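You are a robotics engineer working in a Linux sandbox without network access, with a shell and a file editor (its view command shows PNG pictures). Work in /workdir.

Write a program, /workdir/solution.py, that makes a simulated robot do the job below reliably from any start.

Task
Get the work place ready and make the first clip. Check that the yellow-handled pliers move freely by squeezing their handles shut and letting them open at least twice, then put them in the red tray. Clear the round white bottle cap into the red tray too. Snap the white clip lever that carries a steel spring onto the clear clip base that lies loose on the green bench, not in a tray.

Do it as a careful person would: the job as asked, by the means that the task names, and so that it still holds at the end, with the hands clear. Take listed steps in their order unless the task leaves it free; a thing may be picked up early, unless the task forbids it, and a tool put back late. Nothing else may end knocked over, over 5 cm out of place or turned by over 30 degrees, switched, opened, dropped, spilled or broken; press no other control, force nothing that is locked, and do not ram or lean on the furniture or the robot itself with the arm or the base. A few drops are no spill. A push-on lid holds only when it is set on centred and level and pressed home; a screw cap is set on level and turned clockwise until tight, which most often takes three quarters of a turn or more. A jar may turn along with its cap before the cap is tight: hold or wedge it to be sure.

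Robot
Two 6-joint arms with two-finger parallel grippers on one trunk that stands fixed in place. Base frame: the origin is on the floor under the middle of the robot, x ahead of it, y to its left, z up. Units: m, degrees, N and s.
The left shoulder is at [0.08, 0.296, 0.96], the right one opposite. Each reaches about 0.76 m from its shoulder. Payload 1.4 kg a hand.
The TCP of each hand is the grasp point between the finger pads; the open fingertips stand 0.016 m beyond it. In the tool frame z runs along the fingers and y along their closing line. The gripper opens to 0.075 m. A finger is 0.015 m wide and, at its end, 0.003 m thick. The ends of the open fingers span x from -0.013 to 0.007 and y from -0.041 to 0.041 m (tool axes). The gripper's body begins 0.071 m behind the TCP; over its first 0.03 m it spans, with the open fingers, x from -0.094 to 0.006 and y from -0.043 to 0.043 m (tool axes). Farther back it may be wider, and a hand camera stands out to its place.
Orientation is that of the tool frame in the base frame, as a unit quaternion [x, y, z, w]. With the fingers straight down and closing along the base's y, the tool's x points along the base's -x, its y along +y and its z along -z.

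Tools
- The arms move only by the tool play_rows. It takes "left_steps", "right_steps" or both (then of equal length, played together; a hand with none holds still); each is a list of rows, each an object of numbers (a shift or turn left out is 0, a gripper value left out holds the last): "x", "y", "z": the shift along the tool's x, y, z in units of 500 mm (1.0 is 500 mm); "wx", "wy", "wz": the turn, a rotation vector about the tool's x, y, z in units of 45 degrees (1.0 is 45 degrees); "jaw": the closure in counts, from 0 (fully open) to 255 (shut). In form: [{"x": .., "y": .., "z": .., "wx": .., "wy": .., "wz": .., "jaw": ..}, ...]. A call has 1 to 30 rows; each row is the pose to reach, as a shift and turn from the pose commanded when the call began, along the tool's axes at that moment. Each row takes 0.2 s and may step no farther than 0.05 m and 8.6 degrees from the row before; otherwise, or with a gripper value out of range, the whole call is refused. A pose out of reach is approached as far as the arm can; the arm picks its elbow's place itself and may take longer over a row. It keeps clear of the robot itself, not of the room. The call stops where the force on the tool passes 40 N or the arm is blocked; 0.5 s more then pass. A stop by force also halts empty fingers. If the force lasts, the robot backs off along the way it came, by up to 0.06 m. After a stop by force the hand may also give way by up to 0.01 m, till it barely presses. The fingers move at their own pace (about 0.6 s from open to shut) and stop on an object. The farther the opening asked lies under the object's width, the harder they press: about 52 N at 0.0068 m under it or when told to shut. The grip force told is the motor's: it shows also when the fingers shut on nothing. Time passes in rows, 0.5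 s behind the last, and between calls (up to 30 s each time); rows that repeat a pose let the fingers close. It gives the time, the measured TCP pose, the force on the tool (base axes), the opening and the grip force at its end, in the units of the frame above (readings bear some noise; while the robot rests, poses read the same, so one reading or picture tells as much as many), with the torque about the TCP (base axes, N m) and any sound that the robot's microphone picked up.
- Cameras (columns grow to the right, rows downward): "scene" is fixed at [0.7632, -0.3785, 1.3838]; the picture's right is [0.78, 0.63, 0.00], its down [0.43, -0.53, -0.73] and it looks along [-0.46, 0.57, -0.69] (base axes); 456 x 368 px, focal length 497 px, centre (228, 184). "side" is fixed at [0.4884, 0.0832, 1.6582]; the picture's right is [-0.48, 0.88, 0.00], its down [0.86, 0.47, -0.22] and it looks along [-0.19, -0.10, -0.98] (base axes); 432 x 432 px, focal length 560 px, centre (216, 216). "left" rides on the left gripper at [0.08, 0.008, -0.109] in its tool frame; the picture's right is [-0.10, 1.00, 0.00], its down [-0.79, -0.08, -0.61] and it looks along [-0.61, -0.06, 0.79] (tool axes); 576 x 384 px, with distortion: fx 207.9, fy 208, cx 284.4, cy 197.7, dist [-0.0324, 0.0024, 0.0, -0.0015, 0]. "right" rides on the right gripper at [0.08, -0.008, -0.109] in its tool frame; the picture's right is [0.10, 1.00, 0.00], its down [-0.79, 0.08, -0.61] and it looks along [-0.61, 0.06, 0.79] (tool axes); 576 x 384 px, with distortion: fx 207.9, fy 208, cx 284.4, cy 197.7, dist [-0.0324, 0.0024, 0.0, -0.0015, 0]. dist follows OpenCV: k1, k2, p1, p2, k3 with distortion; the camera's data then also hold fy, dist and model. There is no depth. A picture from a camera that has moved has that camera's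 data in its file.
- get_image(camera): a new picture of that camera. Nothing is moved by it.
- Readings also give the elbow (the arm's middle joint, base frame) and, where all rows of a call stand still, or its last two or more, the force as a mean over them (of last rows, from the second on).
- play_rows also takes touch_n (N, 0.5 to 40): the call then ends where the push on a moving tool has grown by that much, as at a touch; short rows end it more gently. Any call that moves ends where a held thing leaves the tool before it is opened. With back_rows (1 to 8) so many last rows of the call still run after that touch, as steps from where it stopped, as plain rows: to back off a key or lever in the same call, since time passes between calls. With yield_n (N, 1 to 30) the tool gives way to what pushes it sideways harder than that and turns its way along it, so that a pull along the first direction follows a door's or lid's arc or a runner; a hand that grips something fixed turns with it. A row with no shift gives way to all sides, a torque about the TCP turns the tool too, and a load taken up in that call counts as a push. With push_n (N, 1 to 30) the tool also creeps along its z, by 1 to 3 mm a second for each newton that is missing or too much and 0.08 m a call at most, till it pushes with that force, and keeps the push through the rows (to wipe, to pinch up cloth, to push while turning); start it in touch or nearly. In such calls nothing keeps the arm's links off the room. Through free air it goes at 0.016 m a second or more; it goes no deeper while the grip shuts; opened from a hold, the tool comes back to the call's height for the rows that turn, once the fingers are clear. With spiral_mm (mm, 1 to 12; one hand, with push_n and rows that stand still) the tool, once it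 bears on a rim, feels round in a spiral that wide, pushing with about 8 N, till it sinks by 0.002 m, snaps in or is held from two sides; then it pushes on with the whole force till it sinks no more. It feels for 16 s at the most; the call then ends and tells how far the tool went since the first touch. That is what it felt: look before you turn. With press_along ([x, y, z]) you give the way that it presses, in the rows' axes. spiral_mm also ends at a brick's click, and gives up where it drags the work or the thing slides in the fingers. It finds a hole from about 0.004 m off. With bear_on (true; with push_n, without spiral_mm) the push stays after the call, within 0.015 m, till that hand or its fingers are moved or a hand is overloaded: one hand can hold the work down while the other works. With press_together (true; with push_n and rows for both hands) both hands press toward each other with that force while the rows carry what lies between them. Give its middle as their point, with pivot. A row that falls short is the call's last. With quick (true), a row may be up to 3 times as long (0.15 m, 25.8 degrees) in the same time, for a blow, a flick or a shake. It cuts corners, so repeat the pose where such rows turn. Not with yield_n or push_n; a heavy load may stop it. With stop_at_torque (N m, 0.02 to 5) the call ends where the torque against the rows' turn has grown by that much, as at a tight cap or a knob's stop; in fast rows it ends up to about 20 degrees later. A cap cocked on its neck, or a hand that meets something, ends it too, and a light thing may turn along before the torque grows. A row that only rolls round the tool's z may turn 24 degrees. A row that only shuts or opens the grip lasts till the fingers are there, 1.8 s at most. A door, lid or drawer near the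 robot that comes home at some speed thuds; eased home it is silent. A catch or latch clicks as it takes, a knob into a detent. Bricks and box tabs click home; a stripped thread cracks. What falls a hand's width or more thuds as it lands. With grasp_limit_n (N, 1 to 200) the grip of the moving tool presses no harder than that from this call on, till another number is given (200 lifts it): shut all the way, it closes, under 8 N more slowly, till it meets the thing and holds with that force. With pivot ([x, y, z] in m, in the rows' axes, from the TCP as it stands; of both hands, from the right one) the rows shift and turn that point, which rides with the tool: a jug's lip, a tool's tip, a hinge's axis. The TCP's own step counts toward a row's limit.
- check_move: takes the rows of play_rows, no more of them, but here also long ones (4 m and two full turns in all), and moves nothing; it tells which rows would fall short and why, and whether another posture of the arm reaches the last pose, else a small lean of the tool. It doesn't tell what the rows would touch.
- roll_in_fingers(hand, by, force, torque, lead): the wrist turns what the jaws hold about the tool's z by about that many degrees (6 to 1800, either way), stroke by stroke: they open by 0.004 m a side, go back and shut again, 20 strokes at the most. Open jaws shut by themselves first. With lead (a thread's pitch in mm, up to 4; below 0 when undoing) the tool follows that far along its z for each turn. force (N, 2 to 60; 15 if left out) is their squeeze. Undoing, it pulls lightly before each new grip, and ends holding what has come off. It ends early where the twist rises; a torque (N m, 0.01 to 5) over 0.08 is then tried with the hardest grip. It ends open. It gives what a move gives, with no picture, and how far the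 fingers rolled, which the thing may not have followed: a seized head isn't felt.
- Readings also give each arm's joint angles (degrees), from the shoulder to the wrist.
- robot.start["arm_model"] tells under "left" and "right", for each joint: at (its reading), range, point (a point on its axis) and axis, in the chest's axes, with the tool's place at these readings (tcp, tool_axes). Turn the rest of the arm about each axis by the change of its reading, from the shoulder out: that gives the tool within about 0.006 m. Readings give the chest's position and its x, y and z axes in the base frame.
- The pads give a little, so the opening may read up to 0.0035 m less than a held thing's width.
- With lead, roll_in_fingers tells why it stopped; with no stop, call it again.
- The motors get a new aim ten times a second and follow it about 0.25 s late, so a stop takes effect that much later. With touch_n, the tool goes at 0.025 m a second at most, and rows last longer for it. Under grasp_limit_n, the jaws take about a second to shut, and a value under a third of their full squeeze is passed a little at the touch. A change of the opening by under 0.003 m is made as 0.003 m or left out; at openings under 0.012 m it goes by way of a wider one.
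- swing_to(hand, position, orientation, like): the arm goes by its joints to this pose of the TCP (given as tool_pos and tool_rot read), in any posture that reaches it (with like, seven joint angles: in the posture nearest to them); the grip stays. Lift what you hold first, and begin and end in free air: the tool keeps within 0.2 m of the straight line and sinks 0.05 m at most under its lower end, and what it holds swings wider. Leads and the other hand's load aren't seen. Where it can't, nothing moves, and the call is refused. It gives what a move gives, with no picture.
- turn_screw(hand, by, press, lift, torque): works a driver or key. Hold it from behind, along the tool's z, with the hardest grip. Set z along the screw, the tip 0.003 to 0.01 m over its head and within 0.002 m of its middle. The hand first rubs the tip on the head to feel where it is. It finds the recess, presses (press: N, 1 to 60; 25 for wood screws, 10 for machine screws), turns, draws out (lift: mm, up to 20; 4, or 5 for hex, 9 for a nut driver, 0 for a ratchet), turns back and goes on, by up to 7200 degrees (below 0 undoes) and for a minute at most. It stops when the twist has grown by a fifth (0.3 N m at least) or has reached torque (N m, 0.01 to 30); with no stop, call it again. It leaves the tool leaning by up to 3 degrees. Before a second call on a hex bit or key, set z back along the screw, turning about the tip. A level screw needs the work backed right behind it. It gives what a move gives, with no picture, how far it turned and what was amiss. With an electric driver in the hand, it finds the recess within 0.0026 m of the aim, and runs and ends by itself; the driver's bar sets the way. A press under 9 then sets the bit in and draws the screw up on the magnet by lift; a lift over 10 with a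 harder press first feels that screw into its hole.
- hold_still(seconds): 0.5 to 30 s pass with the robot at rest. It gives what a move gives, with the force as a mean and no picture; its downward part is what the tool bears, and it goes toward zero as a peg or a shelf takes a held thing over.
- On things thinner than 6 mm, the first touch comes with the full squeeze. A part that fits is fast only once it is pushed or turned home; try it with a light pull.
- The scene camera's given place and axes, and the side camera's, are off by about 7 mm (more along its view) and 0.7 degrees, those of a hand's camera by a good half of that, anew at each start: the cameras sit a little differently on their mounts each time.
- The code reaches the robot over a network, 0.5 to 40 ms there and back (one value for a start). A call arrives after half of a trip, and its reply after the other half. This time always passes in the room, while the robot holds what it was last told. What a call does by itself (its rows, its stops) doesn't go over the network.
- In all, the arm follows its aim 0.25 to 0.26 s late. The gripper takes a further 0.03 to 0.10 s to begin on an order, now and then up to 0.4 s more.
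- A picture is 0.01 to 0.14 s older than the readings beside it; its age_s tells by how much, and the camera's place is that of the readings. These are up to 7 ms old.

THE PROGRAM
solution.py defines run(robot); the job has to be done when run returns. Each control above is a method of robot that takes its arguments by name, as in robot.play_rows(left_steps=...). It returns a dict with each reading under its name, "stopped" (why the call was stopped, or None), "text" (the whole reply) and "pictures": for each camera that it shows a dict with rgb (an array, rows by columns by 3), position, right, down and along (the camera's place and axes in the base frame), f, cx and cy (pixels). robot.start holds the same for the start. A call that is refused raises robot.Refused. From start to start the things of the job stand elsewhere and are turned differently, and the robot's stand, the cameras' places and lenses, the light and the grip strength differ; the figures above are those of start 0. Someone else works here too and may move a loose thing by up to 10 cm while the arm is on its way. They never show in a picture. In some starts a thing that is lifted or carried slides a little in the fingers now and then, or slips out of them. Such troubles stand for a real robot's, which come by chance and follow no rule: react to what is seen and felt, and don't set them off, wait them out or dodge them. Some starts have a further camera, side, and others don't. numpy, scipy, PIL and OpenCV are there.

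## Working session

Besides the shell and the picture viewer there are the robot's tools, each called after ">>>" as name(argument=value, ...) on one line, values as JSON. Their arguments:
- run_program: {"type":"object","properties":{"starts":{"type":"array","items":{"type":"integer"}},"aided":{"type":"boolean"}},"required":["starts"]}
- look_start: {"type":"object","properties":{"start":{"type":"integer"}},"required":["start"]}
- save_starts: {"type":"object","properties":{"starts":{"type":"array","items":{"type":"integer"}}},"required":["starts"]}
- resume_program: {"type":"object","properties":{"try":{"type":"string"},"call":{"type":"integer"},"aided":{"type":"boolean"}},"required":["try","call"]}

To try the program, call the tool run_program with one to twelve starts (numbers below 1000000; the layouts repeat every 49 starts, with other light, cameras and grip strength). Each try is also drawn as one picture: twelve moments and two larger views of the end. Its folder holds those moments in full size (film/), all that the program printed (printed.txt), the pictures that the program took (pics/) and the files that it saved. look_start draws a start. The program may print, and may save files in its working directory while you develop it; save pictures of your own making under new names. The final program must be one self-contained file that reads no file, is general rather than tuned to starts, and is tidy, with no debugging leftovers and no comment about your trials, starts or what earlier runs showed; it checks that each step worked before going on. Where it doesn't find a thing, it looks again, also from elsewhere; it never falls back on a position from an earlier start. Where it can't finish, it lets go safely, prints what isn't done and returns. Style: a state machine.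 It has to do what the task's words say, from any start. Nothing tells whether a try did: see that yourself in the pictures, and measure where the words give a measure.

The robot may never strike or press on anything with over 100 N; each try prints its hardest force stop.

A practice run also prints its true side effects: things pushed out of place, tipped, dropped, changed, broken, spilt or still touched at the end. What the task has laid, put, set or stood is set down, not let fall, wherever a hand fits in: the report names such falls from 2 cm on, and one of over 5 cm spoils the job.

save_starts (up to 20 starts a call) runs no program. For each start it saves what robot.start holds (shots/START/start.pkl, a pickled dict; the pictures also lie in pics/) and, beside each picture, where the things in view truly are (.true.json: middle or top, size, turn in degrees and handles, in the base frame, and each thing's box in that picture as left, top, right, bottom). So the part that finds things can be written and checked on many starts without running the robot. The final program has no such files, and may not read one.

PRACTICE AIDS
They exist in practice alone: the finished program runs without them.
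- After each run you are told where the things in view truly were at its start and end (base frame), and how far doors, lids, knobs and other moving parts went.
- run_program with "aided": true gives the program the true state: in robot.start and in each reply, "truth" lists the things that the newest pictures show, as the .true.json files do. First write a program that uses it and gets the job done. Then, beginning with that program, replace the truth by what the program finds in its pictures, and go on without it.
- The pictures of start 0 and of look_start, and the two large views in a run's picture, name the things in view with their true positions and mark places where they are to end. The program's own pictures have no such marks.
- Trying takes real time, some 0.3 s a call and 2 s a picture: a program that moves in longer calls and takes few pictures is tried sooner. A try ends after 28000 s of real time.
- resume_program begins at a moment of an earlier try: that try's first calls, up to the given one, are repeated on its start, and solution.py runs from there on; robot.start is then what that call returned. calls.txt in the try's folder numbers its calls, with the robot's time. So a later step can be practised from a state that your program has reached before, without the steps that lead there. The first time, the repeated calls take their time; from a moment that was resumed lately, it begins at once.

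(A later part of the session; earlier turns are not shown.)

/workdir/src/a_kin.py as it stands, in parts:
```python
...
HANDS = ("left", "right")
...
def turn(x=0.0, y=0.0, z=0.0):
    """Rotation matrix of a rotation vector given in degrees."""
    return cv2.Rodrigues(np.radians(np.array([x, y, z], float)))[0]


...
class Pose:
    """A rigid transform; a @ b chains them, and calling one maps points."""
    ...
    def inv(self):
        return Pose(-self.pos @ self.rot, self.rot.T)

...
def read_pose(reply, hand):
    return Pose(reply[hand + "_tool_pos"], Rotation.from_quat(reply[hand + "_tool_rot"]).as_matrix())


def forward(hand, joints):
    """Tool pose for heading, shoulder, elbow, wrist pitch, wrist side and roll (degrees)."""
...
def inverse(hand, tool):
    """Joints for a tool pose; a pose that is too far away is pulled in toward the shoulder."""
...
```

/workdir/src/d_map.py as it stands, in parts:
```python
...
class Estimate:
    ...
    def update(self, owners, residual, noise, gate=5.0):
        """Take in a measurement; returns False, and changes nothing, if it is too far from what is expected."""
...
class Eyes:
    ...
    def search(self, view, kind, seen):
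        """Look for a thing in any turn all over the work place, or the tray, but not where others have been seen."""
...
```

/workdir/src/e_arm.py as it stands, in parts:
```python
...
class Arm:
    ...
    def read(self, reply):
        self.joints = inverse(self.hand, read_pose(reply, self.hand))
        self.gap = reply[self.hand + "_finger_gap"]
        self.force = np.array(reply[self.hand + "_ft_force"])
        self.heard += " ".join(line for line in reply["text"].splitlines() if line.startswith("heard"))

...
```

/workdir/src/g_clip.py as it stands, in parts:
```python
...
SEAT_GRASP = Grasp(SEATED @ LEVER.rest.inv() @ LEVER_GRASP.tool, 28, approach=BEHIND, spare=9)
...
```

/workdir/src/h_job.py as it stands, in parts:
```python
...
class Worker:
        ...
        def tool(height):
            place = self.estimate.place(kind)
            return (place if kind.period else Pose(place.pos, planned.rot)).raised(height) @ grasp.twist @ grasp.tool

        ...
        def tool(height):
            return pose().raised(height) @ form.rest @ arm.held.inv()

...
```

>>> run_program(starts=[109,120], aided=true)

```text
start 109: the program crashed; ended at 716 s after 864 calls; force stops 0; side effects: none; picture: runs/050_start109/film.png
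truly, at the start (base frame, m): pliers handle middle [0.34, -0.046, 0.755], turned to -0.0 degrees (shut 0.0, open 18.0); long-nose pliers middle [0.34, -0.071, 0.755], turned 15.0 degrees; reject tray top [0.453, -0.167, 0.754], turned -141.0 degrees; white bottle cap middle [0.562, -0.114, 0.755], turned 66.0 degrees; clear clip base middle [0.385, 0.02, 0.753], turned -179.0 degrees; red reject tray middle [0.453, -0.167, 0.764], turned -141.0 degrees; sprung white clip lever middle [0.451, 0.055, 0.754], turned -135.0 degrees; press lever middle [0.312, 0.425, 0.911], turned to -0.0 degrees (shut 0.0, open 42.0); clip thumb lever middle [0.637, -0.033, 0.758], turned to -0.0 degrees (shut 0.0, open 8.0); spring press middle [0.316, 0.43, 0.789], turned 135.0 degrees; small blue basket middle [0.583, 0.265, 0.801], turned 151.0 degrees; clip thumb lever middle [0.671, -0.067, 0.758], turned to -0.0 degrees (shut 0.0, open 8.0); clip thumb lever middle [0.701, -0.097, 0.758], turned to -0.0 degrees (shut 0.0, open 8.0); yellow parts tray middle [0.688, -0.047, 0.759], turned 135.0 degrees; clip thumb lever middle [0.673, 0.001, 0.758], turned to -0.0 degrees (shut 0.0, open 8.0)
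truly, at the end (base frame, m): pliers handle middle [0.34, -0.046, 0.755], turned to -0.0 degrees (shut 0.0, open 18.0); long-nose pliers middle [0.34, -0.071, 0.755], turned 15.0 degrees; reject tray top [0.453, -0.167, 0.754], turned -141.0 degrees; white bottle cap middle [0.562, -0.114, 0.755], turned 66.0 degrees; clear clip base middle [0.359, 0.044, 0.753], turned -171.0 degrees; sprung white clip lever middle [0.397, 0.086, 0.754], turned 130.0 degrees; steel clip spring middle [0.4, 0.082, 0.754], turned 130.0 degrees; small blue basket middle [0.583, 0.265, 0.801], turned 151.0 degrees; red reject tray middle [0.453, -0.167, 0.764], turned -141.0 degrees; clip thumb lever middle [0.637, -0.033, 0.758], turned to -0.0 degrees (shut 0.0, open 8.0); clip thumb lever middle [0.673, 0.001, 0.758], turned to -0.0 degrees (shut 0.0, open 8.0); clip thumb lever middle [0.671, -0.067, 0.758], turned to -0.0 degrees (shut 0.0, open 8.0); yellow parts tray middle [0.688, -0.047, 0.759], turned 135.0 degrees; clip thumb lever middle [0.705, -0.031, 0.758], turned to -0.0 degrees (shut 0.0, open 8.0); clip thumb lever middle [0.701, -0.097, 0.758], turned to -0.0 degrees (shut 0.0, open 8.0); blue parts bin middle [0.768, 0.101, 0.783], turned 131.0 degrees
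truly, parts that move: pliers handle turns from 0 (shut) to 18 (open) degrees: -0 at the start, -0 to -0 on the way, -0 at the end; press lever turns from 0 (shut) to 42 (open) degrees: -0 at the start, -0 to -0 on the way, -0 at the end; clip thumb lever turns from 0 (shut) to 8 (open) degrees: -0 at the start, -0 to -0 on the way, -0 at the end; clip thumb lever turns from 0 (shut) to 8 (open) degrees: -0 at the start, -0 to -0 on the way, -0 at the end; clip thumb lever turns from 0 (shut) to 8 (open) degrees: -0 at the start, -0 to -0 on the way, -0 at the end; clip thumb lever turns from 0 (shut) to 8 (open) degrees: -0 at the start, -0 to -0 on the way, -0 at the end; clip thumb lever turns from 0 (shut) to 8 (open) degrees: -0 at the start, -0 to -0 on the way, -0 at the end; clip thumb lever turns from 0 (shut) to 8 (open) degrees: -0 at the start, -0 to -0 on the way, -0 at the end
Setback in snapping the lever onto the base: the lever sits askew between the fingers
Setback in snapping the lever onto the base: the base is not where it was
Setback in snapping the lever onto the base: something holds the hand up
Setback in snapping the lever onto the base: something holds the hand up
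Traceback (most recent call last):
  File "solution.py", line 1817, in run
    try: _run1(robot)
         ~~~~~^^^^^^^
  File "solution.py", line 1781, in run
    try: _run0(robot)
         ~~~~~^^^^^^^
  File "solution.py", line 1766, in run
    job.run()
    ~~~~~~~^^
  File "solution.py", line 1615, in run
    action()
    ~~~~~~^^
  File "solution.py", line 1666, in make_clip
    arm = self.take(LEVER, option)
  File "solution.py", line 1720, in new
    t=_time.process_time(); r=old(self,*a,**k); after(self,r,_time.process_time()-t,*a,**k); return r
                              ~~~^^^^^^^^^^^^^
  File "solution.py", line 1484, in take
    arm, grasp = self.reach(kind, option), option.grasp
                 ~~~~~~~~~~^^^^^^^^^^^^^^
  File "solution.py", line 1720, in new
    t=_time.process_time(); r=old(self,*a,**k); after(self,r,_time.process_time()-t,*a,**k); return r
                              ~~~^^^^^^^^^^^^^
  File "solution.py", line 1465, in reach
    self.eyes.watch(arm.hand, kind)
    ~~~~~~~~~~~~~~~^^^^^^^^^^^^^^^^
  File "solution.py", line 821, in watch
    view, before = self.view(hand), self.estimate.place(kind)
                   ~~~~~~~~~^^^^^^
  File "solution.py", line 748, in view
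    view = View(name, self.robot.get_image(camera=name)["pictures"][name])
                      ~~~~~~~~~~~~~~~~~~~~^^^^^^^^^^^^^
  File "solution.py", line 1702, in f
    if time.time()-s.t0>globals().get('WALL',2100): raise RuntimeError('wall limit')
                                                    ^^^^^^^^^^^^^^^^^^^^^^^^^^^^^^^^
RuntimeError: wall limit

start 120: the program ran to its end; ended at 664 s after 764 calls; force stops 1, the hardest at 40 N; side effects: spring on the floor; base was pushed out of place; spring was pushed out of place; spring came off; spring was dropped, not set down; picture: runs/050_start120/film.png
truly, at the start (base frame, m): pliers handle middle [0.467, -0.023, 0.755], turned to -0.0 degrees (shut 0.0, open 18.0); long-nose pliers middle [0.463, -0.049, 0.755], turned 4.0 degrees; reject tray top [0.615, -0.139, 0.754], turned -35.0 degrees; white bottle cap middle [0.554, 0.051, 0.755], turned -88.0 degrees; clear clip base middle [0.455, 0.087, 0.753], turned 145.0 degrees; sprung white clip lever middle [0.486, 0.161, 0.754], turned -135.0 degrees; red reject tray middle [0.615, -0.139, 0.764], turned -35.0 degrees; press lever middle [0.347, 0.531, 0.911], turned to -0.0 degrees (shut 0.0, open 42.0); clip thumb lever middle [0.672, 0.073, 0.758], turned to -0.0 degrees (shut 0.0, open 8.0); small blue basket middle [0.619, 0.371, 0.801], turned 151.0 degrees; spring press middle [0.352, 0.536, 0.789], turned 135.0 degrees
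truly, at the end (base frame, m): pliers handle middle [0.467, -0.023, 0.755], turned to -0.0 degrees (shut 0.0, open 18.0); long-nose pliers middle [0.463, -0.049, 0.755], turned 4.0 degrees; reject tray top [0.615, -0.139, 0.754], turned -35.0 degrees; white bottle cap middle [0.554, 0.051, 0.755], turned -88.0 degrees; clear clip base middle [0.418, 0.111, 0.753], turned 93.0 degrees; press lever middle [0.347, 0.531, 0.911], turned to -0.0 degrees (shut 0.0, open 42.0); sprung white clip lever middle [0.366, 0.124, 0.751], turned 127.0 degrees; spring press middle [0.352, 0.536, 0.789], turned 135.0 degrees; small blue basket middle [0.619, 0.371, 0.801], turned 151.0 degrees
truly, parts that move: pliers handle turns from 0 (shut) to 18 (open) degrees: -0 at the start, -0 to -0 on the way, -0 at the end; press lever turns from 0 (shut) to 42 (open) degrees: -0 at the start, -0 to -0 on the way, -0 at the end; clip thumb lever turns from 0 (shut) to 8 (open) degrees: -0 at the start, -0 to -0 on the way, -0 at the end; clip thumb lever turns from 0 (shut) to 8 (open) degrees: -0 at the start, -0 to -0 on the way, -0 at the end; clip thumb lever turns from 0 (shut) to 8 (open) degrees: -0 at the start, -0 to -0 on the way, -0 at the end; clip thumb lever turns from 0 (shut) to 8 (open) degrees: -0 at the start, -0 to -0 on the way, -0 at the end; clip thumb lever turns from 0 (shut) to 8 (open) degrees: -0 at the start, -0 to -0 on the way, -0 at the end; clip thumb lever turns from 0 (shut) to 8 (open) degrees: -0 at the start, -0 to -0 on the way, -0 at the end
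Setback in snapping the lever onto the base: the lever is not where it was
Setback in snapping the lever onto the base: something holds the hand up
Setback in snapping the lever onto the base: something holds the hand up
Setback in snapping the lever onto the base: something holds the hand up
Setback in snapping the lever onto the base: left arm: stopped in row 2 (left hand): the force on the tool passed its limit at 40 N (the readings are from after the stop); the commanded pose is now the measured one
Not done: snapping the lever onto the base
```

```bash
cd /workdir; for s in 109 120; do echo == $s; grep "RES\|Setb\|spiral\|felt" runs/050_start$s/dbg.txt | cut -c1-170; done
```

```text
== 109
[65]   felt at z 4.0
[94] RES A from [-0.98  0.35] T [-1.  0.  4.] -1 2|2 -> z 3.8 T [-1.  0.  4.] -1 2|1 base moved [0. 0. 0.] 
[116] RES B from [-1.37  1.49] T [-1.  1.  4.] 0 1|1 -> z 4.1 T [-1.  1.  4.] -1 1|1 base moved [0. 0. 0.] 
[140] RES C from [-0.14  0.62] T [-0.  0.  3.] -1 1|0 -> z 3.2 T [-1.  1.  4.] -1 2|1 base moved [-1.  1.  0.] 
[166] RES A from [-0.41  0.7 ] T [-1.  0.  4.] -1 1|0 -> z 4.0 T [-1.  0.  4.] -1 1|0 base moved [0. 0. 0.] 
[194] RES B from [-0.53  0.56] T [-1.  1.  4.] -1 1|1 -> z 4.1 T [-1.  0.  4.] -1 2|1 base moved [ 0. -1.  0.] 
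[216] RES C from [-0.39  0.87] T [-0.  1.  4.] -1 3|1 -> z 3.7 T [-0.  1.  4.] -1 3|1 base moved [0. 0. 0.] 
[240] RES A from [-0.29  1.14] T [-0.  1.  3.] -1 3|0 -> z 3.5 T [-0.  0.  4.] -1 3|1 base moved [0. 0. 0.] 
[262] RES B from [-0.39  0.53] T [-0.  0.  4.] -1 4|1 -> z 1.9 T [-0. -1.  1.] 0 6|5 base moved [ 0.  1. -1.] 
[284] RES C from [-0.01 -0.49] T [-0.  0.  3.] -2 6|0 -> z 3.4 T [-0.  0.  4.] -2 8|0 base moved [0. 0. 0.] 
[306] RES A from [-0.82  0.24] T [-0.  1.  5.] 0 8|8 -> z 2.2 T [-0. -0.  4.] 0 8|1 base moved [ 0.  0. -1.] 
[327] RES B from [ 1.17 -0.19] T [2. 0. 5.] 0 8|1 -> z 3.6 T [ 2. -1.  4.] 0 8|1 base moved [0. 0. 0.] 
[345] RES C from [ 0.97 -0.14] T [ 2. -1.  4.] 0 7|1 -> z 3.5 T [2. 0. 4.] 0 8|1 base moved [0. 1. 0.] 
[372] RES A from [-1.84  0.6 ] T [-0. -0.  5.] 0 7|0 -> z 2.0 T [-0. -0.  3.] -2 8|0 base moved [-1.  0.  2.] 
[396] RES B from [-0.91  0.73] T [1. 1. 6.] -1 8|1 -> z 4.1 T [1. 0. 6.] -1 8|5 base moved [0. 0. 0.] 
Setback in snapping the lever onto the base: the lever sits askew between the fingers
[446]   felt at z 2.8
[464] RES A from [-0.92 -0.21] T [-0. -0.  3.] 0 2|0 -> z 4.1 T [-1. -0.  4.] 0 2|0 base moved [-1.  0.  0.] 
[480] RES direct IN
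[502] RES direct IN
[522] RES direct IN
[538] RES direct IN
[559] RES direct IN
[585] RES A from [-0.89  0.58] T [-0.  1.  3.] 0 3|1 -> z 3.5 T [-1.  2.  4.] 0 3|1 base moved [-1.  0.  0.] 
[606] RES B from [-1.11  0.63] T [-0.  1.  4.] 1 3|0 -> z 4.2 T [-0.  1.  4.] 1 3|0 base moved [0. 0. 0.] 
[620] RES C from [ 0.7  -0.41] T [1. 0. 4.] -1 3|1 -> z 3.3 T [1. 0. 4.] -1 4|1 base moved [0. 0. 0.] 
[643] RES A from [-0.55  0.58] T [0. 2. 5.] -1 4|0 -> z 4.4 T [-0.  1.  6.] 0 4|0 base moved [ 0. -1.  0.] 
[664] RES B from [-0.27 -0.15] T [ 1. -1.  5.] 0 4|5 -> z 2.9 T [2. 0. 3.] -1 4|0 base moved [0. 2. 1.] 
[682] RES C from [-0.43  0.27] T [1. 0. 6.] 0 4|0 -> z 2.4 T [ 2. -1.  3.] 0 6|0 base moved [0. 0. 0.] 
[710] RES A from [-0.   -0.71] T [ 1. -1.  5.] 0 6|1 -> z 3.9 T [ 2. -1.  5.] 0 6|1 base moved [0. 0. 0.] 
[724] RES direct IN
[746] RES C from [-1.17  0.94] T [1. 0. 5.] -1 5|0 -> z 3.8 T [1. 0. 5.] -1 5|2 base moved [0. 0. 0.] 
[766] RES direct IN
[785] RES S from [-0.49 -0.02] T [ 2. -1.  5.] 0 6|2 -> z -0.9 T [ 1. -1.  5.] -1 15|5 base moved [ 1. -2. -1.] 
Setback in snapping the lever onto the base: the base is not where it was
Setback in snapping the lever onto the base: something holds the hand up
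Setback in snapping the lever onto the base: something holds the hand up
== 120
[63]   felt at z 3.9
[84] RES A from [-1.44 -0.15] T [-1. -0.  4.] -1 1|1 -> z 3.2 T [-1. -0.  4.] -1 1|1 base moved [0. 0. 0.] 
[102] RES B from [-0.59 -0.28] T [-0. -1.  4.] 5 2|1 -> z 3.8 T [-0. -1.  4.] 5 2|0 base moved [0. 1. 0.] 
[125] RES C from [-0.62 -0.23] T [-0. -1.  4.] 2 2|0 -> z 3.9 T [-0.  0.  4.] 2 3|1 base moved [0. 1. 0.] 
[172] RES A from [-0.81 -1.  ] T [-1. -1.  3.] 0 2|1 -> z 3.7 T [ 0. -2.  3.] 0 2|0 base moved [0. 0. 0.] 
[206] RES B from [-0.11  0.5 ] T [1. 1. 4.] -2 2|2 -> z 3.4 T [1. 1. 3.] -2 5|1 base moved [0. 0. 0.] 
[228] RES C from [ 0.05 -0.21] T [ 1. -0.  4.] -1 4|2 -> z 3.9 T [-0. -0.  4.] -1 5|2 base moved [-1.  1.  0.] 
[260] RES A from [-0.08  0.09] T [-0. -0.  4.] 3 4|2 -> z 3.8 T [-1. -1.  4.] 4 5|3 base moved [ 0.  0. -1.] 
[290] RES B from [-0.02  0.25] T [1. 0. 4.] 1 5|1 -> z 3.9 T [1. 0. 4.] 1 5|1 base moved [0. 0. 0.] 
[310] RES C from [-0.16  0.3 ] T [1. 0. 3.] 3 5|3 -> z 3.7 T [1. 0. 3.] 3 5|5 base moved [0. 1. 0.] 
[334] RES A from [-0.24 -0.56] T [ 1. -0.  4.] 1 5|1 -> z 3.3 T [ 0. -1.  4.] 0 5|1 base moved [0. 1. 0.] 
[364] RES B from [-0.07  0.36] T [ 1. -0.  4.] 3 5|1 -> z 3.7 T [ 1. -1.  4.] 3 5|1 base moved [0. 0. 0.] 
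[402] RES C from [-1.01  0.37] T [-1. -1.  3.] 6 5|4 -> z 4.0 T [-1. -1.  4.] 6 5|3 base moved [1. 1. 0.] 
[438] RES direct IN
[474] RES B from [-0.31 -0.02] T [2. 0. 4.] 2 3|0 -> z 4.0 T [2. 0. 4.] 2 3|0 base moved [0. 0. 0.] 
[504] RES C from [1.13 0.42] T [2. 0. 4.] 0 1|0 -> z 3.7 T [3. 1. 4.] 0 2|0 base moved [0. 0. 0.] 
[534] RES A from [-0.15 -0.46] T [ 1. -1.  4.] 1 2|0 -> z 3.5 T [ 1. -1.  4.] 1 2|0 base moved [0. 0. 0.] 
[555] RES S from [0.29 0.17] T [ 1. -1.  4.] 1 2|1 -> z -0.9 T [-0.  0.  4.] 4 26|4 base moved [ 2.  0. -1.] 
Setback in snapping the lever onto the base: the base is not where it was
Setback in snapping the lever onto the base: the fingers missed the lever
Setback in snapping the lever onto the base: the lever is not where it was
Setback in snapping the lever onto the base: something holds the hand up
Setback in snapping the lever onto the base: something holds the hand up
Setback in snapping the lever onto the base: something holds the hand up
Setback in snapping the lever onto the base: left arm: stopped in row 2 (left hand): the force on the tool passed its limit at 40 N (the readings are from after the stop)
```

```bash
cd /workdir && cat src/a_kin.py | sed -n 1,121p | grep -v "^$" | head -110; cat > /tmp/ex.py <<'EOF'
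exec(open('/workdir/dev/load.py').read())
import re
A=lambda s:np.array(s.split(),float)
out=[]
for d in sorted(sum([glob.glob('/workdir/runs/%s_*'%r) for r in ('047','048','049')],[])):
    f=open(d+'/log.pkl','rb'); C=[]; cmd={}
    while True:
        try: n,k,r=pickle.load(f)
        except Exception: break
        e=dict(n=n)
        if n=='start':
            for h in HANDS: cmd[h]=read_pose(r,h)
        if n=='play_rows' and 'refused' not in r:
            h='left' if 'left_steps' in k else 'right'; row=k[h+'_steps'][-1]
            cmd[h]=cmd[h]@Pose(np.array([row['x'],row['y'],row['z']])*.5,turn(*(45*np.array([row['wx'],row['wy'],row['wz']]))))
            if r.get('stopped'): cmd[h]=read_pose(r,h)
            e.update(q=inverse(h,read_pose(r,h)),c=inverse(h,cmd[h]),F=np.array(r[h+'_ft_force']),h=h)
        if n=='get_image':
            e['T']={t['name']:t for t in r.get('truth',[]) if t['name'] in ('sprung white clip lever','clear clip base')}
        C.append(e)
    out.append((d.split('/')[-1],C,open(d+'/dbg.txt').read()))
pickle.dump(out,open('/tmp/calls.pkl','wb'))
EOF
timeout 550 python3 /tmp/ex.py
```

```text
"""Checks the pliers, clears them and the bottle cap into the red tray, and snaps the first clip together."""
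from collections import Counter, namedtuple
from copy import copy
from enum import Enum
from functools import lru_cache
from itertools import chain, product
import cv2
import numpy as np
from scipy import ndimage
from scipy.spatial import cKDTree
from scipy.spatial.transform import Rotation
MM = 1e-3
UP = np.array([0.0, 0.0, 1.0])
BENCH_Z = 0.75
HANDS = ("left", "right")
class Setback(Exception):
    """A step did not work as planned."""
# ---------------------------------------------------------------- kinematics
ARM_ROOT = {"left": np.array([0.06, 0.3, 0.9598]), "right": np.array([0.06, -0.3, 0.9598])}
SHOULDER_OUT, UPPER_ARM, WRIST_LINK = 0.02, 0.264, 0.074
FOREARM = np.array([0.245, 0.0, 0.06])
WRIST_TO_TCP = np.array([0.044, 0.0, 0.1663])
FINGERS_DOWN = np.diag([-1.0, 1.0, -1.0])
FULL_GAP = 0.075
TIP_Z = 0.016
def turn(x=0.0, y=0.0, z=0.0):
    """Rotation matrix of a rotation vector given in degrees."""
    return cv2.Rodrigues(np.radians(np.array([x, y, z], float)))[0]
def turn_of(rot):
    return Rotation.from_matrix(rot).as_rotvec(degrees=True)
def wrap(degrees):
    return (degrees + 180.0) % 360.0 - 180.0
def heading(vector):
    return np.degrees(np.arctan2(vector[1], vector[0]))
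class Pose:
    """A rigid transform; a @ b chains them, and calling one maps points."""
    def __init__(self, pos=(0.0, 0.0, 0.0), rot=None):
        self.pos = np.array(pos, float)
        self.rot = np.eye(3) if rot is None else rot
    def __matmul__(self, other):
        return Pose(self(other.pos), self.rot @ other.rot)
    def __call__(self, points):
        return np.asarray(points) @ self.rot.T + self.pos
    def inv(self):
        return Pose(-self.pos @ self.rot, self.rot.T)
    def moved(self, shift):
        return Pose(self.pos + shift, self.rot)
    def raised(self, height):
        return self.moved(height * UP)
    @property
    def yaw(self):
        return heading(self.rot[:, 0])
def apart(one, other):
    """Distance (m) and turn (degrees) between two poses."""
    return np.linalg.norm(one.pos - other.pos), np.linalg.norm(turn_of(one.rot @ other.rot.T))
def on_bench(xy, yaw=0.0):
    return Pose((xy[0], xy[1], BENCH_Z), turn(z=yaw))
def read_pose(reply, hand):
    return Pose(reply[hand + "_tool_pos"], Rotation.from_quat(reply[hand + "_tool_rot"]).as_matrix())
def forward(hand, joints):
    """Tool pose for heading, shoulder, elbow, wrist pitch, wrist side and roll (degrees)."""
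    swing, shoulder, elbow, pitch, side, roll = joints
    plane, lean = turn(z=swing), turn(y=shoulder + elbow + pitch - 180)
    wrist = (SHOULDER_OUT * np.eye(3)[0] + UPPER_ARM * turn(y=shoulder)[:, 2]
             + turn(y=shoulder + elbow - 90) @ FOREARM - WRIST_LINK * lean[:, 2])
    rot = plane @ lean @ turn(x=side) @ turn(z=roll) @ FINGERS_DOWN
    return Pose(ARM_ROOT[hand] + plane @ wrist + rot @ WRIST_TO_TCP, rot)
def inverse(hand, tool):
    """Joints for a tool pose; a pose that is too far away is pulled in toward the shoulder."""
    wrist = tool.pos - tool.rot @ WRIST_TO_TCP - ARM_ROOT[hand]
    swing = heading(wrist)
    m = turn(z=-swing) @ tool.rot @ FINGERS_DOWN
    lean, side, roll = np.arctan2(m[0, 2], m[2, 2]), np.arcsin(-m[1, 2]), np.arctan2(m[1, 0], m[1, 1])
    out = np.hypot(*wrist[:2]) - SHOULDER_OUT + WRIST_LINK * np.sin(lean)
    up = wrist[2] + WRIST_LINK * np.cos(lean)
    fore = np.linalg.norm(FOREARM)
    bend = np.arccos(np.clip((out ** 2 + up ** 2 - UPPER_ARM ** 2 - fore ** 2) / (2 * UPPER_ARM * fore), -1, 0.94))
    shoulder = np.arctan2(out, up) - np.arctan2(fore * np.sin(bend), UPPER_ARM + fore * np.cos(bend))
    elbow = bend + np.arctan2(FOREARM[2], FOREARM[0])
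    return np.r_[swing, np.degrees([shoulder, elbow, lean + np.pi - shoulder - elbow, side, roll])]
def joint_room(joints):
    """Degrees left before the nearest joint stop or a too straight elbow."""
    _, shoulder, elbow, pitch, side, roll = joints
    return min(118 - shoulder, (elbow - 38) / 2, 134 - elbow, 88 - abs(pitch), 88 - abs(side), 118 - abs(roll))
```

```bash
cd /workdir && cat > /tmp/an.py <<'EOF'
exec(open('/workdir/dev/load.py').read())
import re
A=lambda s:np.array(s.split(),float)
D=pickle.load(open('/tmp/calls.pkl','rb')); N=np.array([.0065,0,.014]); rows=[]
def jac(h,q):
    t=forward(h,q); R=turn(z=(t@SEAT_GRASP.tool.inv()).yaw)
    return np.array([(forward(h,q+d)(N)-t(N))@R for d in .01*np.eye(6)])/.01*1000
for name,C,txt in D:
    g=0
    for l in txt.splitlines():
        if 'took lever' in l: g+=1
        m=re.search(r'\[(\d+)\]\s+lined aim \[(.*?)\] at \[(.*?)\]',l)
        if m: c,aim,at=int(m.group(1)),A(m.group(2)),A(m.group(3))
        m=re.search(r'missed at \[(.*?)\] z (\S+) T \[(.*?)\] (-?\d+) (\d+)\|(\d+)',l)
        if m or ' IN ' in l:
            k=c
            while 'q' not in C[k]: k-=1
            e0,e1,e2=C[k],C[c+1],C[c+2]; J=jac(e0['h'],e0['q'])
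            land=A(m.group(1)) if m else np.array([np.nan]*2)
            rows.append(dict(name=name,g=g,aim=aim,at=at,land=land,J=J,lag=e0['c']-e0['q'],d1=e1['q']-e0['q'],d2=e2['q']-e1['q'],fresh=C[c]['n']=='get_image',yaw=int(m.group(4)) if m else 0,c=c,q=e0['q']))
pickle.dump(rows,open('/tmp/rows.pkl','wb'))
print(len(rows)); 
for k in ('lag','d1','d2'): print(k,np.mean([r[k] for r in rows],0),np.std([r[k] for r in rows],0))
for j in range(6): print(j,'corr lag-d1 %.2f'%np.corrcoef([r['lag'][j] for r in rows],[r['d1'][j] for r in rows])[0,1],'lat mm sd %.2f'%np.sqrt(np.mean([np.sum((r['J'][j,:2]*r['d1'][j])**2) for r in rows])))
for r in [r for r in rows if r['name']=='049_start109'][:24]:
    print(r['c'],'at',r['at'],'land-at',r['land']-r['at'][:2],'arm1',r['d1']@r['J'],'arm2',r['d2']@r['J'],'d1',r['d1'][:5],'lag',r['lag'][:5])
EOF
python3 /tmp/an.py
```

```text
259
lag [-0.06 -0.09 -0.05 -0.01 -0.02  0.06] [0.15 0.56 0.26 0.38 0.29 0.19]
d1 [ 0.    0.22 -0.02 -0.03 -0.02 -0.  ] [0.08 0.13 0.18 0.28 0.13 0.08]
d2 [-0.01  0.04 -0.04  0.03  0.01  0.  ] [0.06 0.09 0.13 0.15 0.07 0.05]
0 corr lag-d1 0.18 lat mm sd 0.57
1 corr lag-d1 0.06 lat mm sd 0.90
2 corr lag-d1 0.22 lat mm sd 1.19
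3 corr lag-d1 0.64 lat mm sd 1.29
4 corr lag-d1 0.56 lat mm sd 0.41
5 corr lag-d1 0.16 lat mm sd 0.07
80 at [-0.9   1.01  6.36] land-at [-2.02  0.2 ] arm1 [-0.6  -0.2  -2.03] arm2 [0.1 0.1 0. ] d1 [-0.03  0.05  0.44 -0.76  0.23] lag [-0.17 -0.81  0.09 -0.1   0.34]
91 at [-0.79  0.2   5.8 ] land-at [ 0.5  -0.81] arm1 [ 1.17 -0.58 -2.28] arm2 [-0.31 -0.19 -0.1 ] d1 [-0.02  0.37 -0.1   0.15 -0.05] lag [-0.14  0.47  0.05  0.09 -0.1 ]
112 at [-0.53  0.61  6.01] land-at [-1.26  0.91] arm1 [-0.38  0.28 -1.6 ] arm2 [ 0.11  0.23 -0.2 ] d1 [-0.03  0.35 -0.24 -0.03  0.07] lag [-0.22  0.45  0.1  -0.57 -0.02]
137 at [-0.7   0.61  6.11] land-at [-0.46 -0.15] arm1 [-0.03 -0.65 -2.19] arm2 [ 0.29  0.38 -0.2 ] d1 [ 0.06  0.44 -0.26  0.15  0.03] lag [-0.11 -0.36 -0.26  0.23  0.4 ]
158 at [-0.64  0.04  6.07] land-at [ 0.02 -0.22] arm1 [ 0.24 -0.71 -2.2 ] arm2 [-0.09  0.35  0.31] d1 [ 0.02  0.18  0.23 -0.34  0.09] lag [-0.22  0.49 -0.03 -0.21  0.35]
181 at [-0.27 -0.    5.35] land-at [ 0.18 -0.48] arm1 [ 0.43 -1.37 -1.39] arm2 [ 0.19  0.1  -0.3 ] d1 [ 0.06  0.27 -0.16  0.29  0.1 ] lag [-0.06 -0.48  0.18 -0.01  0.24]
210 at [0.05 0.12 5.59] land-at [0.61 0.17] arm1 [ 0.72 -0.92 -1.99] arm2 [ 0.49  0.69 -0.  ] d1 [ 0.07  0.22  0.1  -0.08 -0.06] lag [-0.13 -0.4   0.11  0.2  -0.1 ]
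239 at [-0.29  0.66  5.36] land-at [-0.29 -0.22] arm1 [ 0.87  0.01 -1.39] arm2 [-0.08 -0.11 -0.1 ] d1 [-0.05  0.24 -0.09  0.1  -0.04] lag [-0.13 -0.52  0.11  0.04 -0.14]
275 at [ 0.18 -0.04  5.12] land-at [-1.48  1.  ] arm1 [-1.09  0.06 -1.49] arm2 [0.52 1.07 0.19] d1 [ 0.11  0.43 -0.41  0.07 -0.08] lag [-0.11 -0.43 -0.19 -0.1  -0.2 ]
308 at [-0.54  0.19  5.86] land-at [ 0.48 -0.6 ] arm1 [ 1.09 -0.64 -1.88] arm2 [-0.26 -0.45 -0.2 ] d1 [ 0.06  0.36 -0.18  0.25 -0.22] lag [-0.14 -0.52 -0.13  0.08  0.06]
329 at [-0.53  0.33  6.12] land-at [ 0.01 -0.3 ] arm1 [ 1.07 -0.71 -2.39] arm2 [-0.   0.2  0. ] d1 [ 0.01  0.24  0.17 -0.16 -0.07] lag [-0.27  0.5   0.01 -0.37 -0.26]
343 at [-0.52  0.8   6.43] land-at [ 0.   -0.63] arm1 [ 1.12 -0.66 -2.6 ] arm2 [ 0.03 -0.03 -0.09] d1 [-0.08  0.25  0.2  -0.21  0.1 ] lag [-0.27  0.66 -0.05  0.1  -0.09]
368 at [-0.07  0.58  5.29] land-at [-0.44 -1.01] arm1 [ 0.41 -0.98 -1.3 ] arm2 [ 0.1 -0.  -0.2] d1 [-0.01  0.22 -0.09  0.19  0.19] lag [-0.11 -0.52 -0.04  0.37  0.39]
386 at [-0.26  1.01  6.16] land-at [-1.11  2.5 ] arm1 [-0.76  1.79 -2.32] arm2 [ 0.18  0.38 -0.21] d1 [ 0.05  0.21  0.25 -0.94 -0.35] lag [-0.18  0.51  0.24 -1.08 -0.58]
419 at [0.42 0.79 5.84] land-at [-0.78 -0.12] arm1 [-0.09 -0.27 -0.39] arm2 [0. 0. 0.] d1 [ 0.1   0.02  0.07 -0.1  -0.18] lag [-0.    0.44  0.2  -0.43  0.68]
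449 at [0.3  0.45 6.22] land-at [-0.25 -0.46] arm1 [ 1.27 -0.3  -2.58] arm2 [ 0.22 -0.14 -0.3 ] d1 [-0.03  0.38 -0.02 -0.02 -0.16] lag [-0.11 -0.68 -0.3   0.28 -0.33]
476 at [-1.25  0.3   5.07] land-at [ 0.04 -0.35] arm1 [ 0.18 -0.94 -1.59] arm2 [ 0.45  0.16 -0.4 ] d1 [ 0.07  0.42 -0.37  0.43 -0.03] lag [-0.08 -0.56 -0.43  0.52  0.19]
494 at [0.28 0.42 6.06] land-at [-0.5   0.61] arm1 [-0.71  1.08 -2.32] arm2 [0.27 0.24 0.  ] d1 [-0.01  0.24  0.18 -0.75  0.02] lag [-0.23  0.46  0.05 -0.63 -0.2 ]
562 at [-0.72  0.62  5.93] land-at [ 1.28 -0.38] arm1 [ 1.07 -0.69 -1.59] arm2 [ 0.12  0.08 -0.  ] d1 [-0.02  0.3  -0.13  0.24 -0.1 ] lag [-0.14  0.49 -0.51  0.54 -0.31]
579 at [-0.55  0.34  6.21] land-at [-1.23  2.02] arm1 [-0.73  1.93 -1.91] arm2 [ 0.24 -0.29 -0.4 ] d1 [ 0.03  0.25  0.07 -0.75 -0.22] lag [-0.13 -0.4  -0.15 -0.42 -0.33]
599 at [-0.32 -0.11  5.38] land-at [ 0.41 -0.49] arm1 [-0.25 -0.86 -1.09] arm2 [-0.1   0.02 -0.2 ] d1 [ 0.17  0.14  0.03 -0.05 -0.19] lag [-0.05  0.66 -0.24  0.18 -0.  ]
616 at [-0.62  0.79  6.69] land-at [ 0.34 -0.54] arm1 [ 0.39 -0.8  -2.49] arm2 [ 0.22  0.05 -0.1 ] d1 [-0.01  0.47 -0.22  0.15  0.05] lag [-0.17  0.7  -0.32  0.02  0.23]
643 at [-1.12  0.82  5.91] land-at [ 0.72 -1.69] arm1 [ 1.26 -2.   -1.9 ] arm2 [ 0.12  0.07 -0.1 ] d1 [-0.04  0.33 -0.13  0.46  0.12] lag [-0.04 -0.36 -0.26  0.48  0.14]
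670 at [-0.71  0.88  6.18] land-at [-0.45  0.41] arm1 [-0.73 -0.55 -2.69] arm2 [0.82 0.47 0.09] d1 [ 0.13  0.42 -0.07 -0.2  -0.02] lag [-0.12 -0.81 -0.25  0.19  0.21]
```

```bash
cd /workdir && cat > /tmp/an2.py <<'EOF'
import pickle,numpy as np
np.set_printoptions(precision=2,suppress=True,linewidth=200)
R=pickle.load(open('/tmp/rows.pkl','rb')); M=[r for r in R if np.isfinite(r['land'][0]) and r['fresh']]
print(len(M),'of',len(R),'fresh share',np.mean([r['fresh'] for r in R]))
def fit(feats,names):
    X=[];y=[]
    for r in M:
        F=np.array(feats(r)); 
        for ax in (0,1): X.append(np.r_[ax==0,ax==1,F[:,ax]]); y.append((r['land']-r['at'][:2])[ax])
    X,y=np.array(X,float),np.array(y); w=np.ones(len(y))
    for _ in range(10):
        c=np.linalg.lstsq(X*w[:,None],y*w,rcond=None)[0]; e=y-X@c; w=1/np.sqrt(1+(e/.5)**2)
    print(names,c,'mad x %.2f y %.2f'%tuple(1.48*np.median(np.abs(e.reshape(-1,2)),0))); return e.reshape(-1,2)
s=lambda r:r['J'][1,:2]/r['J'][1,2]
fit(lambda r:[s(r),s(r)*(5.3-r['at'][2])],'slope')
fit(lambda r:[s(r),s(r)*(5.3-r['at'][2])]+[r['J'][j,:2]*r['lag'][j] for j in (0,1,2,3,4)],'slope+lags 0 1 2 3 4')
fit(lambda r:[s(r),s(r)*(5.3-r['at'][2])]+[r['J'][j,:2]*r['lag'][j] for j in (3,4)],'slope+lags 3 4')
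e=fit(lambda r:[s(r),(r['d1']@r['J'])[:2],(r['d2']@r['J'])[:2]],'slope, arm1, arm2')
fit(lambda r:[s(r)]+[r['J'][j,:2]*r['d1'][j] for j in range(5)],'slope, d1 by joint')
for j in (3,4):
    L=np.array([r['lag'][j] for r in R]); d=np.array([r['d1'][j] for r in R]); IN=np.array([not np.isfinite(r['land'][0]) for r in R])
    for lo,hi in ((-2,-.6),(-.6,-.4),(-.4,-.25),(-.25,-.1),(-.1,.1),(.1,.25),(.25,.4),(.4,.6),(.6,2)):
        k=(L>=lo)&(L<hi); print(j,lo,hi,k.sum(),'d1 %.2f sd %.2f'%(d[k].mean(),d[k].std()),'IN',IN[k].sum())
EOF
python3 /tmp/an2.py 2>&1 | grep -v Warn
```

```text
217 of 259 fresh share 0.918918918918919
slope [-0.34  0.05 -0.37  0.55] mad x 0.55 y 0.49
slope+lags 0 1 2 3 4 [-0.26  0.04 -0.42  0.17 -0.04  0.07  0.17  0.43  0.16] mad x 0.44 y 0.38
slope+lags 3 4 [-0.34  0.07 -0.33  0.33  0.32  0.15] mad x 0.52 y 0.39
slope, arm1, arm2 [-0.43  0.01  0.35  0.73  0.56] mad x 0.43 y 0.30
slope, d1 by joint [-0.38  0.01  0.49  0.15  0.85  0.81  0.84  0.54] mad x 0.38 y 0.25
3 -2 -0.6 11 d1 -0.50 sd 0.35 IN 0
3 -0.6 -0.4 21 d1 -0.27 sd 0.24 IN 6
3 -0.4 -0.25 36 d1 -0.13 sd 0.17 IN 1
3 -0.25 -0.1 42 d1 -0.15 sd 0.23 IN 4
3 -0.1 0.1 35 d1 -0.01 sd 0.18 IN 4
3 0.1 0.25 56 d1 0.06 sd 0.21 IN 3
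3 0.25 0.4 24 d1 0.16 sd 0.23 IN 4
3 0.4 0.6 25 d1 0.22 sd 0.18 IN 1
3 0.6 2 9 d1 0.35 sd 0.23 IN 1
4 -2 -0.6 5 d1 -0.25 sd 0.16 IN 1
4 -0.6 -0.4 13 d1 -0.16 sd 0.14 IN 1
4 -0.4 -0.25 39 d1 -0.12 sd 0.09 IN 2
4 -0.25 -0.1 55 d1 -0.03 sd 0.08 IN 7
4 -0.1 0.1 53 d1 -0.02 sd 0.09 IN 3
4 0.1 0.25 40 d1 0.01 sd 0.09 IN 3
4 0.25 0.4 39 d1 0.07 sd 0.10 IN 6
4 0.4 0.6 12 d1 0.06 sd 0.11 IN 1
4 0.6 2 3 d1 0.17 sd 0.37 IN 0
```

```bash
cd /workdir && ls && wc -l src/*.py && cat src/g_clip.py
```

```text
dev
old
pics
runs
shots
solution.py
src
start0
  121 src/a_kin.py
  225 src/b_fit.py
  230 src/c_things.py
  251 src/d_map.py
  137 src/e_arm.py
  211 src/f_room.py
  193 src/g_clip.py
  322 src/h_job.py
 1690 total

# ---------------------------------------------------------------- setting the lever on the base

SEATED = Pose((-2.8 * MM, 0, 4.0 * MM))
NOTCHES = np.array([-1.3 * MM, 0, 0])
HOVER = 1.2 * MM
TOUCHING, ON_POSTS = 4.7 * MM, 3.9 * MM  # heights of the notches as the joints read them: just in touch, and borne
RECOIL = np.array([-0.25 * MM, 0])  # how the notches' measured place changes as the soft wrist takes the load
BEHIND = np.array([-24, 0, 11])
HELD_LEVER = lever_shape(shaded=True)
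USUAL_TILT, MOST_TILT = np.array([3.5, 1.0]), 7.0

LEVER_GRASP, = grasps(-8.0, [0], [23], [0], 28, 35, (13, 19), rise=1.3)
SEAT_GRASP = Grasp(SEATED @ LEVER.rest.inv() @ LEVER_GRASP.tool, 28, approach=BEHIND, spare=9)


class Odds:
    """Where the lever has to land, as sight measures it, for the posts to enter; each miss lowers the odds there."""

    LIKELIEST = np.array([-0.4, 0.0]) * MM

    def __init__(self):
        self.grid = self.LIKELIEST + 0.1 * MM * np.moveaxis(np.mgrid[-30:31, -20:21], 0, -1)
        self.odds = self.bell(self.LIKELIEST, (0.6, 0.35)) + 0.02 * self.bell(self.LIKELIEST, (1.3, 0.8))

    def bell(self, middle, spread):
        return np.exp(-0.5 * np.square((self.grid - middle) / MM / spread).sum(-1))

    def aim(self):
        return self.grid.reshape(-1, 2)[np.argmax(ndimage.gaussian_filter(self.odds, 4))]

    def missed_at(self, landing):
        self.odds *= 1 - 0.55 * self.bell(landing, (0.4, 0.28))


class Seating:
    """Brings the held lever's two notches down over the base's two posts and presses it home.

    The notches leave half a millimetre of play and the loose base gives way to any push from the side, so the lever is
    lined up by sight just over the posts and dipped; where it lands on them, it is lifted and lined up anew."""

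    def __init__(self, arm, eyes, picky):
        self.arm, self.eyes, self.picky = arm, eyes, picky
        self.estimate, self.odds = eyes.estimate, Odds()

    @property
    def notches(self):
        return self.arm.held(NOTCHES)

    def offset(self):
        """Where the lever's notches are from their seat, in the base's axes."""
        return (self.estimate.place(BASE) @ SEATED).inv()(self.arm.tool(self.notches)) - NOTCHES

    def tool_for(self, offset):
        return self.estimate.place(BASE) @ Pose(np.array(offset) * MM) @ SEATED @ self.arm.held.inv()

    def see_lever(self, view):
        """Measure where the lever sits between the fingers, whose pads set its turn."""
        own, fingers, guess = view.from_pose(self.estimate.lens(view)), fingers_at(Pose(), view.gap), self.arm.held
        match = Match(own, fingers + [(HELD_LEVER, guess)], margin=8, window=own.pixels(guess(HELD_LEVER.points)))
        shift = match.locate(lambda x, y: fingers + [(HELD_LEVER, guess.moved((x, y, 0)))])
        if match.quality < 0.6:
            raise Setback("the lever does not sit in the fingers as it should")
        self.arm.held = guess.moved(shift)

    def lever_tilt(self, view):
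        """By how much the lever is pitched and rolled between the fingers, judged by colour alone."""
        own, fingers, held = view.from_pose(self.estimate.lens(view)), fingers_at(Pose(), view.gap), self.arm.held
        match = Match(own, fingers + [(HELD_LEVER, held)], 10, own.pixels(held(HELD_LEVER.points)), unshaded=True)

        def parts(x):
            match.blur = 0.3 + 0.25 * np.exp(x[4])
            tilted = Pose(held.pos + [x[0] * MM, x[1] * MM, 0], held.rot @ turn(y=x[2]) @ turn(x=x[3]))
            return fingers + [(HELD_LEVER, tilted)]

        return match.refine(parts, [0.2, 0.2, 1, 1, 0.3], [5, 5, 20, 20, 1], rounds=14)[2:4] - USUAL_TILT

    def base_end_from(self, place):
        """How far the base's round end, which shows beyond the lever, is from a place; None if it does not show."""
        match = Match(self.eyes.view(self.arm.hand), BASE.parts(place), margin=10)
        shift = match.locate(lambda x, y: BASE.parts(place.moved((x, y, 0))))
        return shift if match.quality > 0.6 else None

    def see_base_end(self):
        place = self.estimate.place(BASE)
        shift = self.base_end_from(place)
        if shift is None:
            self.eyes.lose(BASE)
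        self.estimate.expect(BASE, place.moved(shift), 0.003)

    def stand_behind(self):
        """From behind the base both parts show whole, which gives the turn between them."""
        arm = self.arm
        arm.glide(arm.tool.raised(max(0.0, BEHIND[2] * MM - self.offset()[2])), spacing=0.004)
        for _ in range(3):
            arm.glide(self.tool_for(BEHIND))
            self.estimate.expect(BASE, self.estimate.place(BASE), 0.008)
            view = self.eyes.watch(arm.hand, BASE, has_to_show=True, alone=True)
            self.see_lever(view)
            distance, angle = apart(arm.tool, self.tool_for(BEHIND))
            if distance < 0.006 and angle < 2:
                break
        if distance > 0.012 or angle > 4:
            raise Setback("the hand does not get behind the base")
        if self.picky and np.abs(self.lever_tilt(view)).max() > MOST_TILT:
            raise Setback("the lever sits askew between the fingers")
        arm.glide(self.tool_for((0, 0, 9)), spacing=0.005)

    def line_up(self, aim, height, within):
        """Hover so that a dip would bring the notches to the aim at the height of the posts' tops."""
        slope = self.arm.slopes(self.notches)[SHOULDER] @ self.estimate.place(BASE).rot
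        for patience in np.linspace(1, 2, 12):
            self.see_base_end()
            offset = self.offset()
            miss = aim - RECOIL - (offset + slope / slope[2] * (TOUCHING - offset[2]))[:2]
            rise = TOUCHING + height - offset[2]
            if np.hypot(*miss) < within * patience and abs(rise) < 0.7 * height:
                return
            shift = np.r_[miss, 0] + slope / slope[2] * rise * (abs(rise) > 0.4 * height)
            self.arm.nudge(0.7 * self.estimate.place(BASE).rot @ shift, self.notches)

    def rests_on_posts(self):
        self.estimate.take_height(self.arm.hand, lambda: self.offset()[2:] - ON_POSTS, 0.3 * MM)

    def sinks(self, depth, least):
        before = self.offset()[2]
        self.arm.dip(depth)
        return before - self.offset()[2] > least

    def is_borne(self):
        """A stop may be no more than the shoulder's friction, which a deeper dip overcomes."""
        return not self.sinks(0.004, 0.6 * MM) and not self.sinks(0.007, 1.2 * MM)

    def feel_posts(self):
        """Rest the lever's plate on the posts, to learn their height exactly."""
        self.line_up(np.array([-3.5 * MM, 0]), 0.003, 0.001)
        for _ in range(8):
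            if self.is_borne() and self.offset()[2] < ON_POSTS + 0.004:
                self.rests_on_posts()
                return self.lift()
        raise Setback("the base's posts were not felt")

    def lift(self):
        for _ in range(5):
            rise = TOUCHING + HOVER - self.offset()[2]
            if rise < 0.3 * HOVER:
                return
            self.arm.dip(-rise)

    def dips_in(self):
        """One try to get the posts into the notches."""
        self.line_up(self.odds.aim(), HOVER, 0.33 * MM)
        for _ in range(2):
            self.arm.dip(0.004)
        if self.offset()[2] > ON_POSTS + 0.6 * MM:
            self.arm.dip(0.007)
        if self.offset()[2] < ON_POSTS - 1.3 * MM:
            return True
        self.rests_on_posts()
        self.see_base_end()
        self.odds.missed_at(self.offset()[:2])
        self.lift()
        return False

    def wiggle(self):
        """Slide the lever a little to all sides, so that it sinks squarely between the posts before it is pressed."""
        start, axes = self.arm.tool, self.estimate.place(BASE).rot
        for shift in 1.2 * MM * np.array([[1, 0, 0], [-1, 0, 0], [0, 1, 0], [0, -1, 0], [0, 0, 0]]):
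            self.arm.follow([self.estimate.joints_for(self.arm.hand, start.moved(axes @ shift))], force=1.5)

    def press_home(self):
        self.arm.heard = ""
        for force in (5, 9, 13, 16, 19, 22, 26):
            if "snap" not in self.arm.heard:
                self.arm.press(force, self.notches)
        self.arm.press(1, self.notches)
        return "snap" in self.arm.heard

    def base_comes_along(self):
        """A light pull shows whether the parts have joined."""
        self.arm.glide(self.arm.tool.raised(0.009), spacing=0.003)
        shift = self.base_end_from(self.arm.tool @ self.arm.held @ SEATED.inv())
        return shift is not None and np.linalg.norm(shift) < 3 * MM

    def run(self):
        """Returns whether the snap was heard."""
        self.feel_posts()
        for _ in range(18):
            if self.dips_in():
                self.wiggle()
                return self.press_home()
            self.stand_behind()
        raise Setback("the posts did not enter the lever's notches")
```

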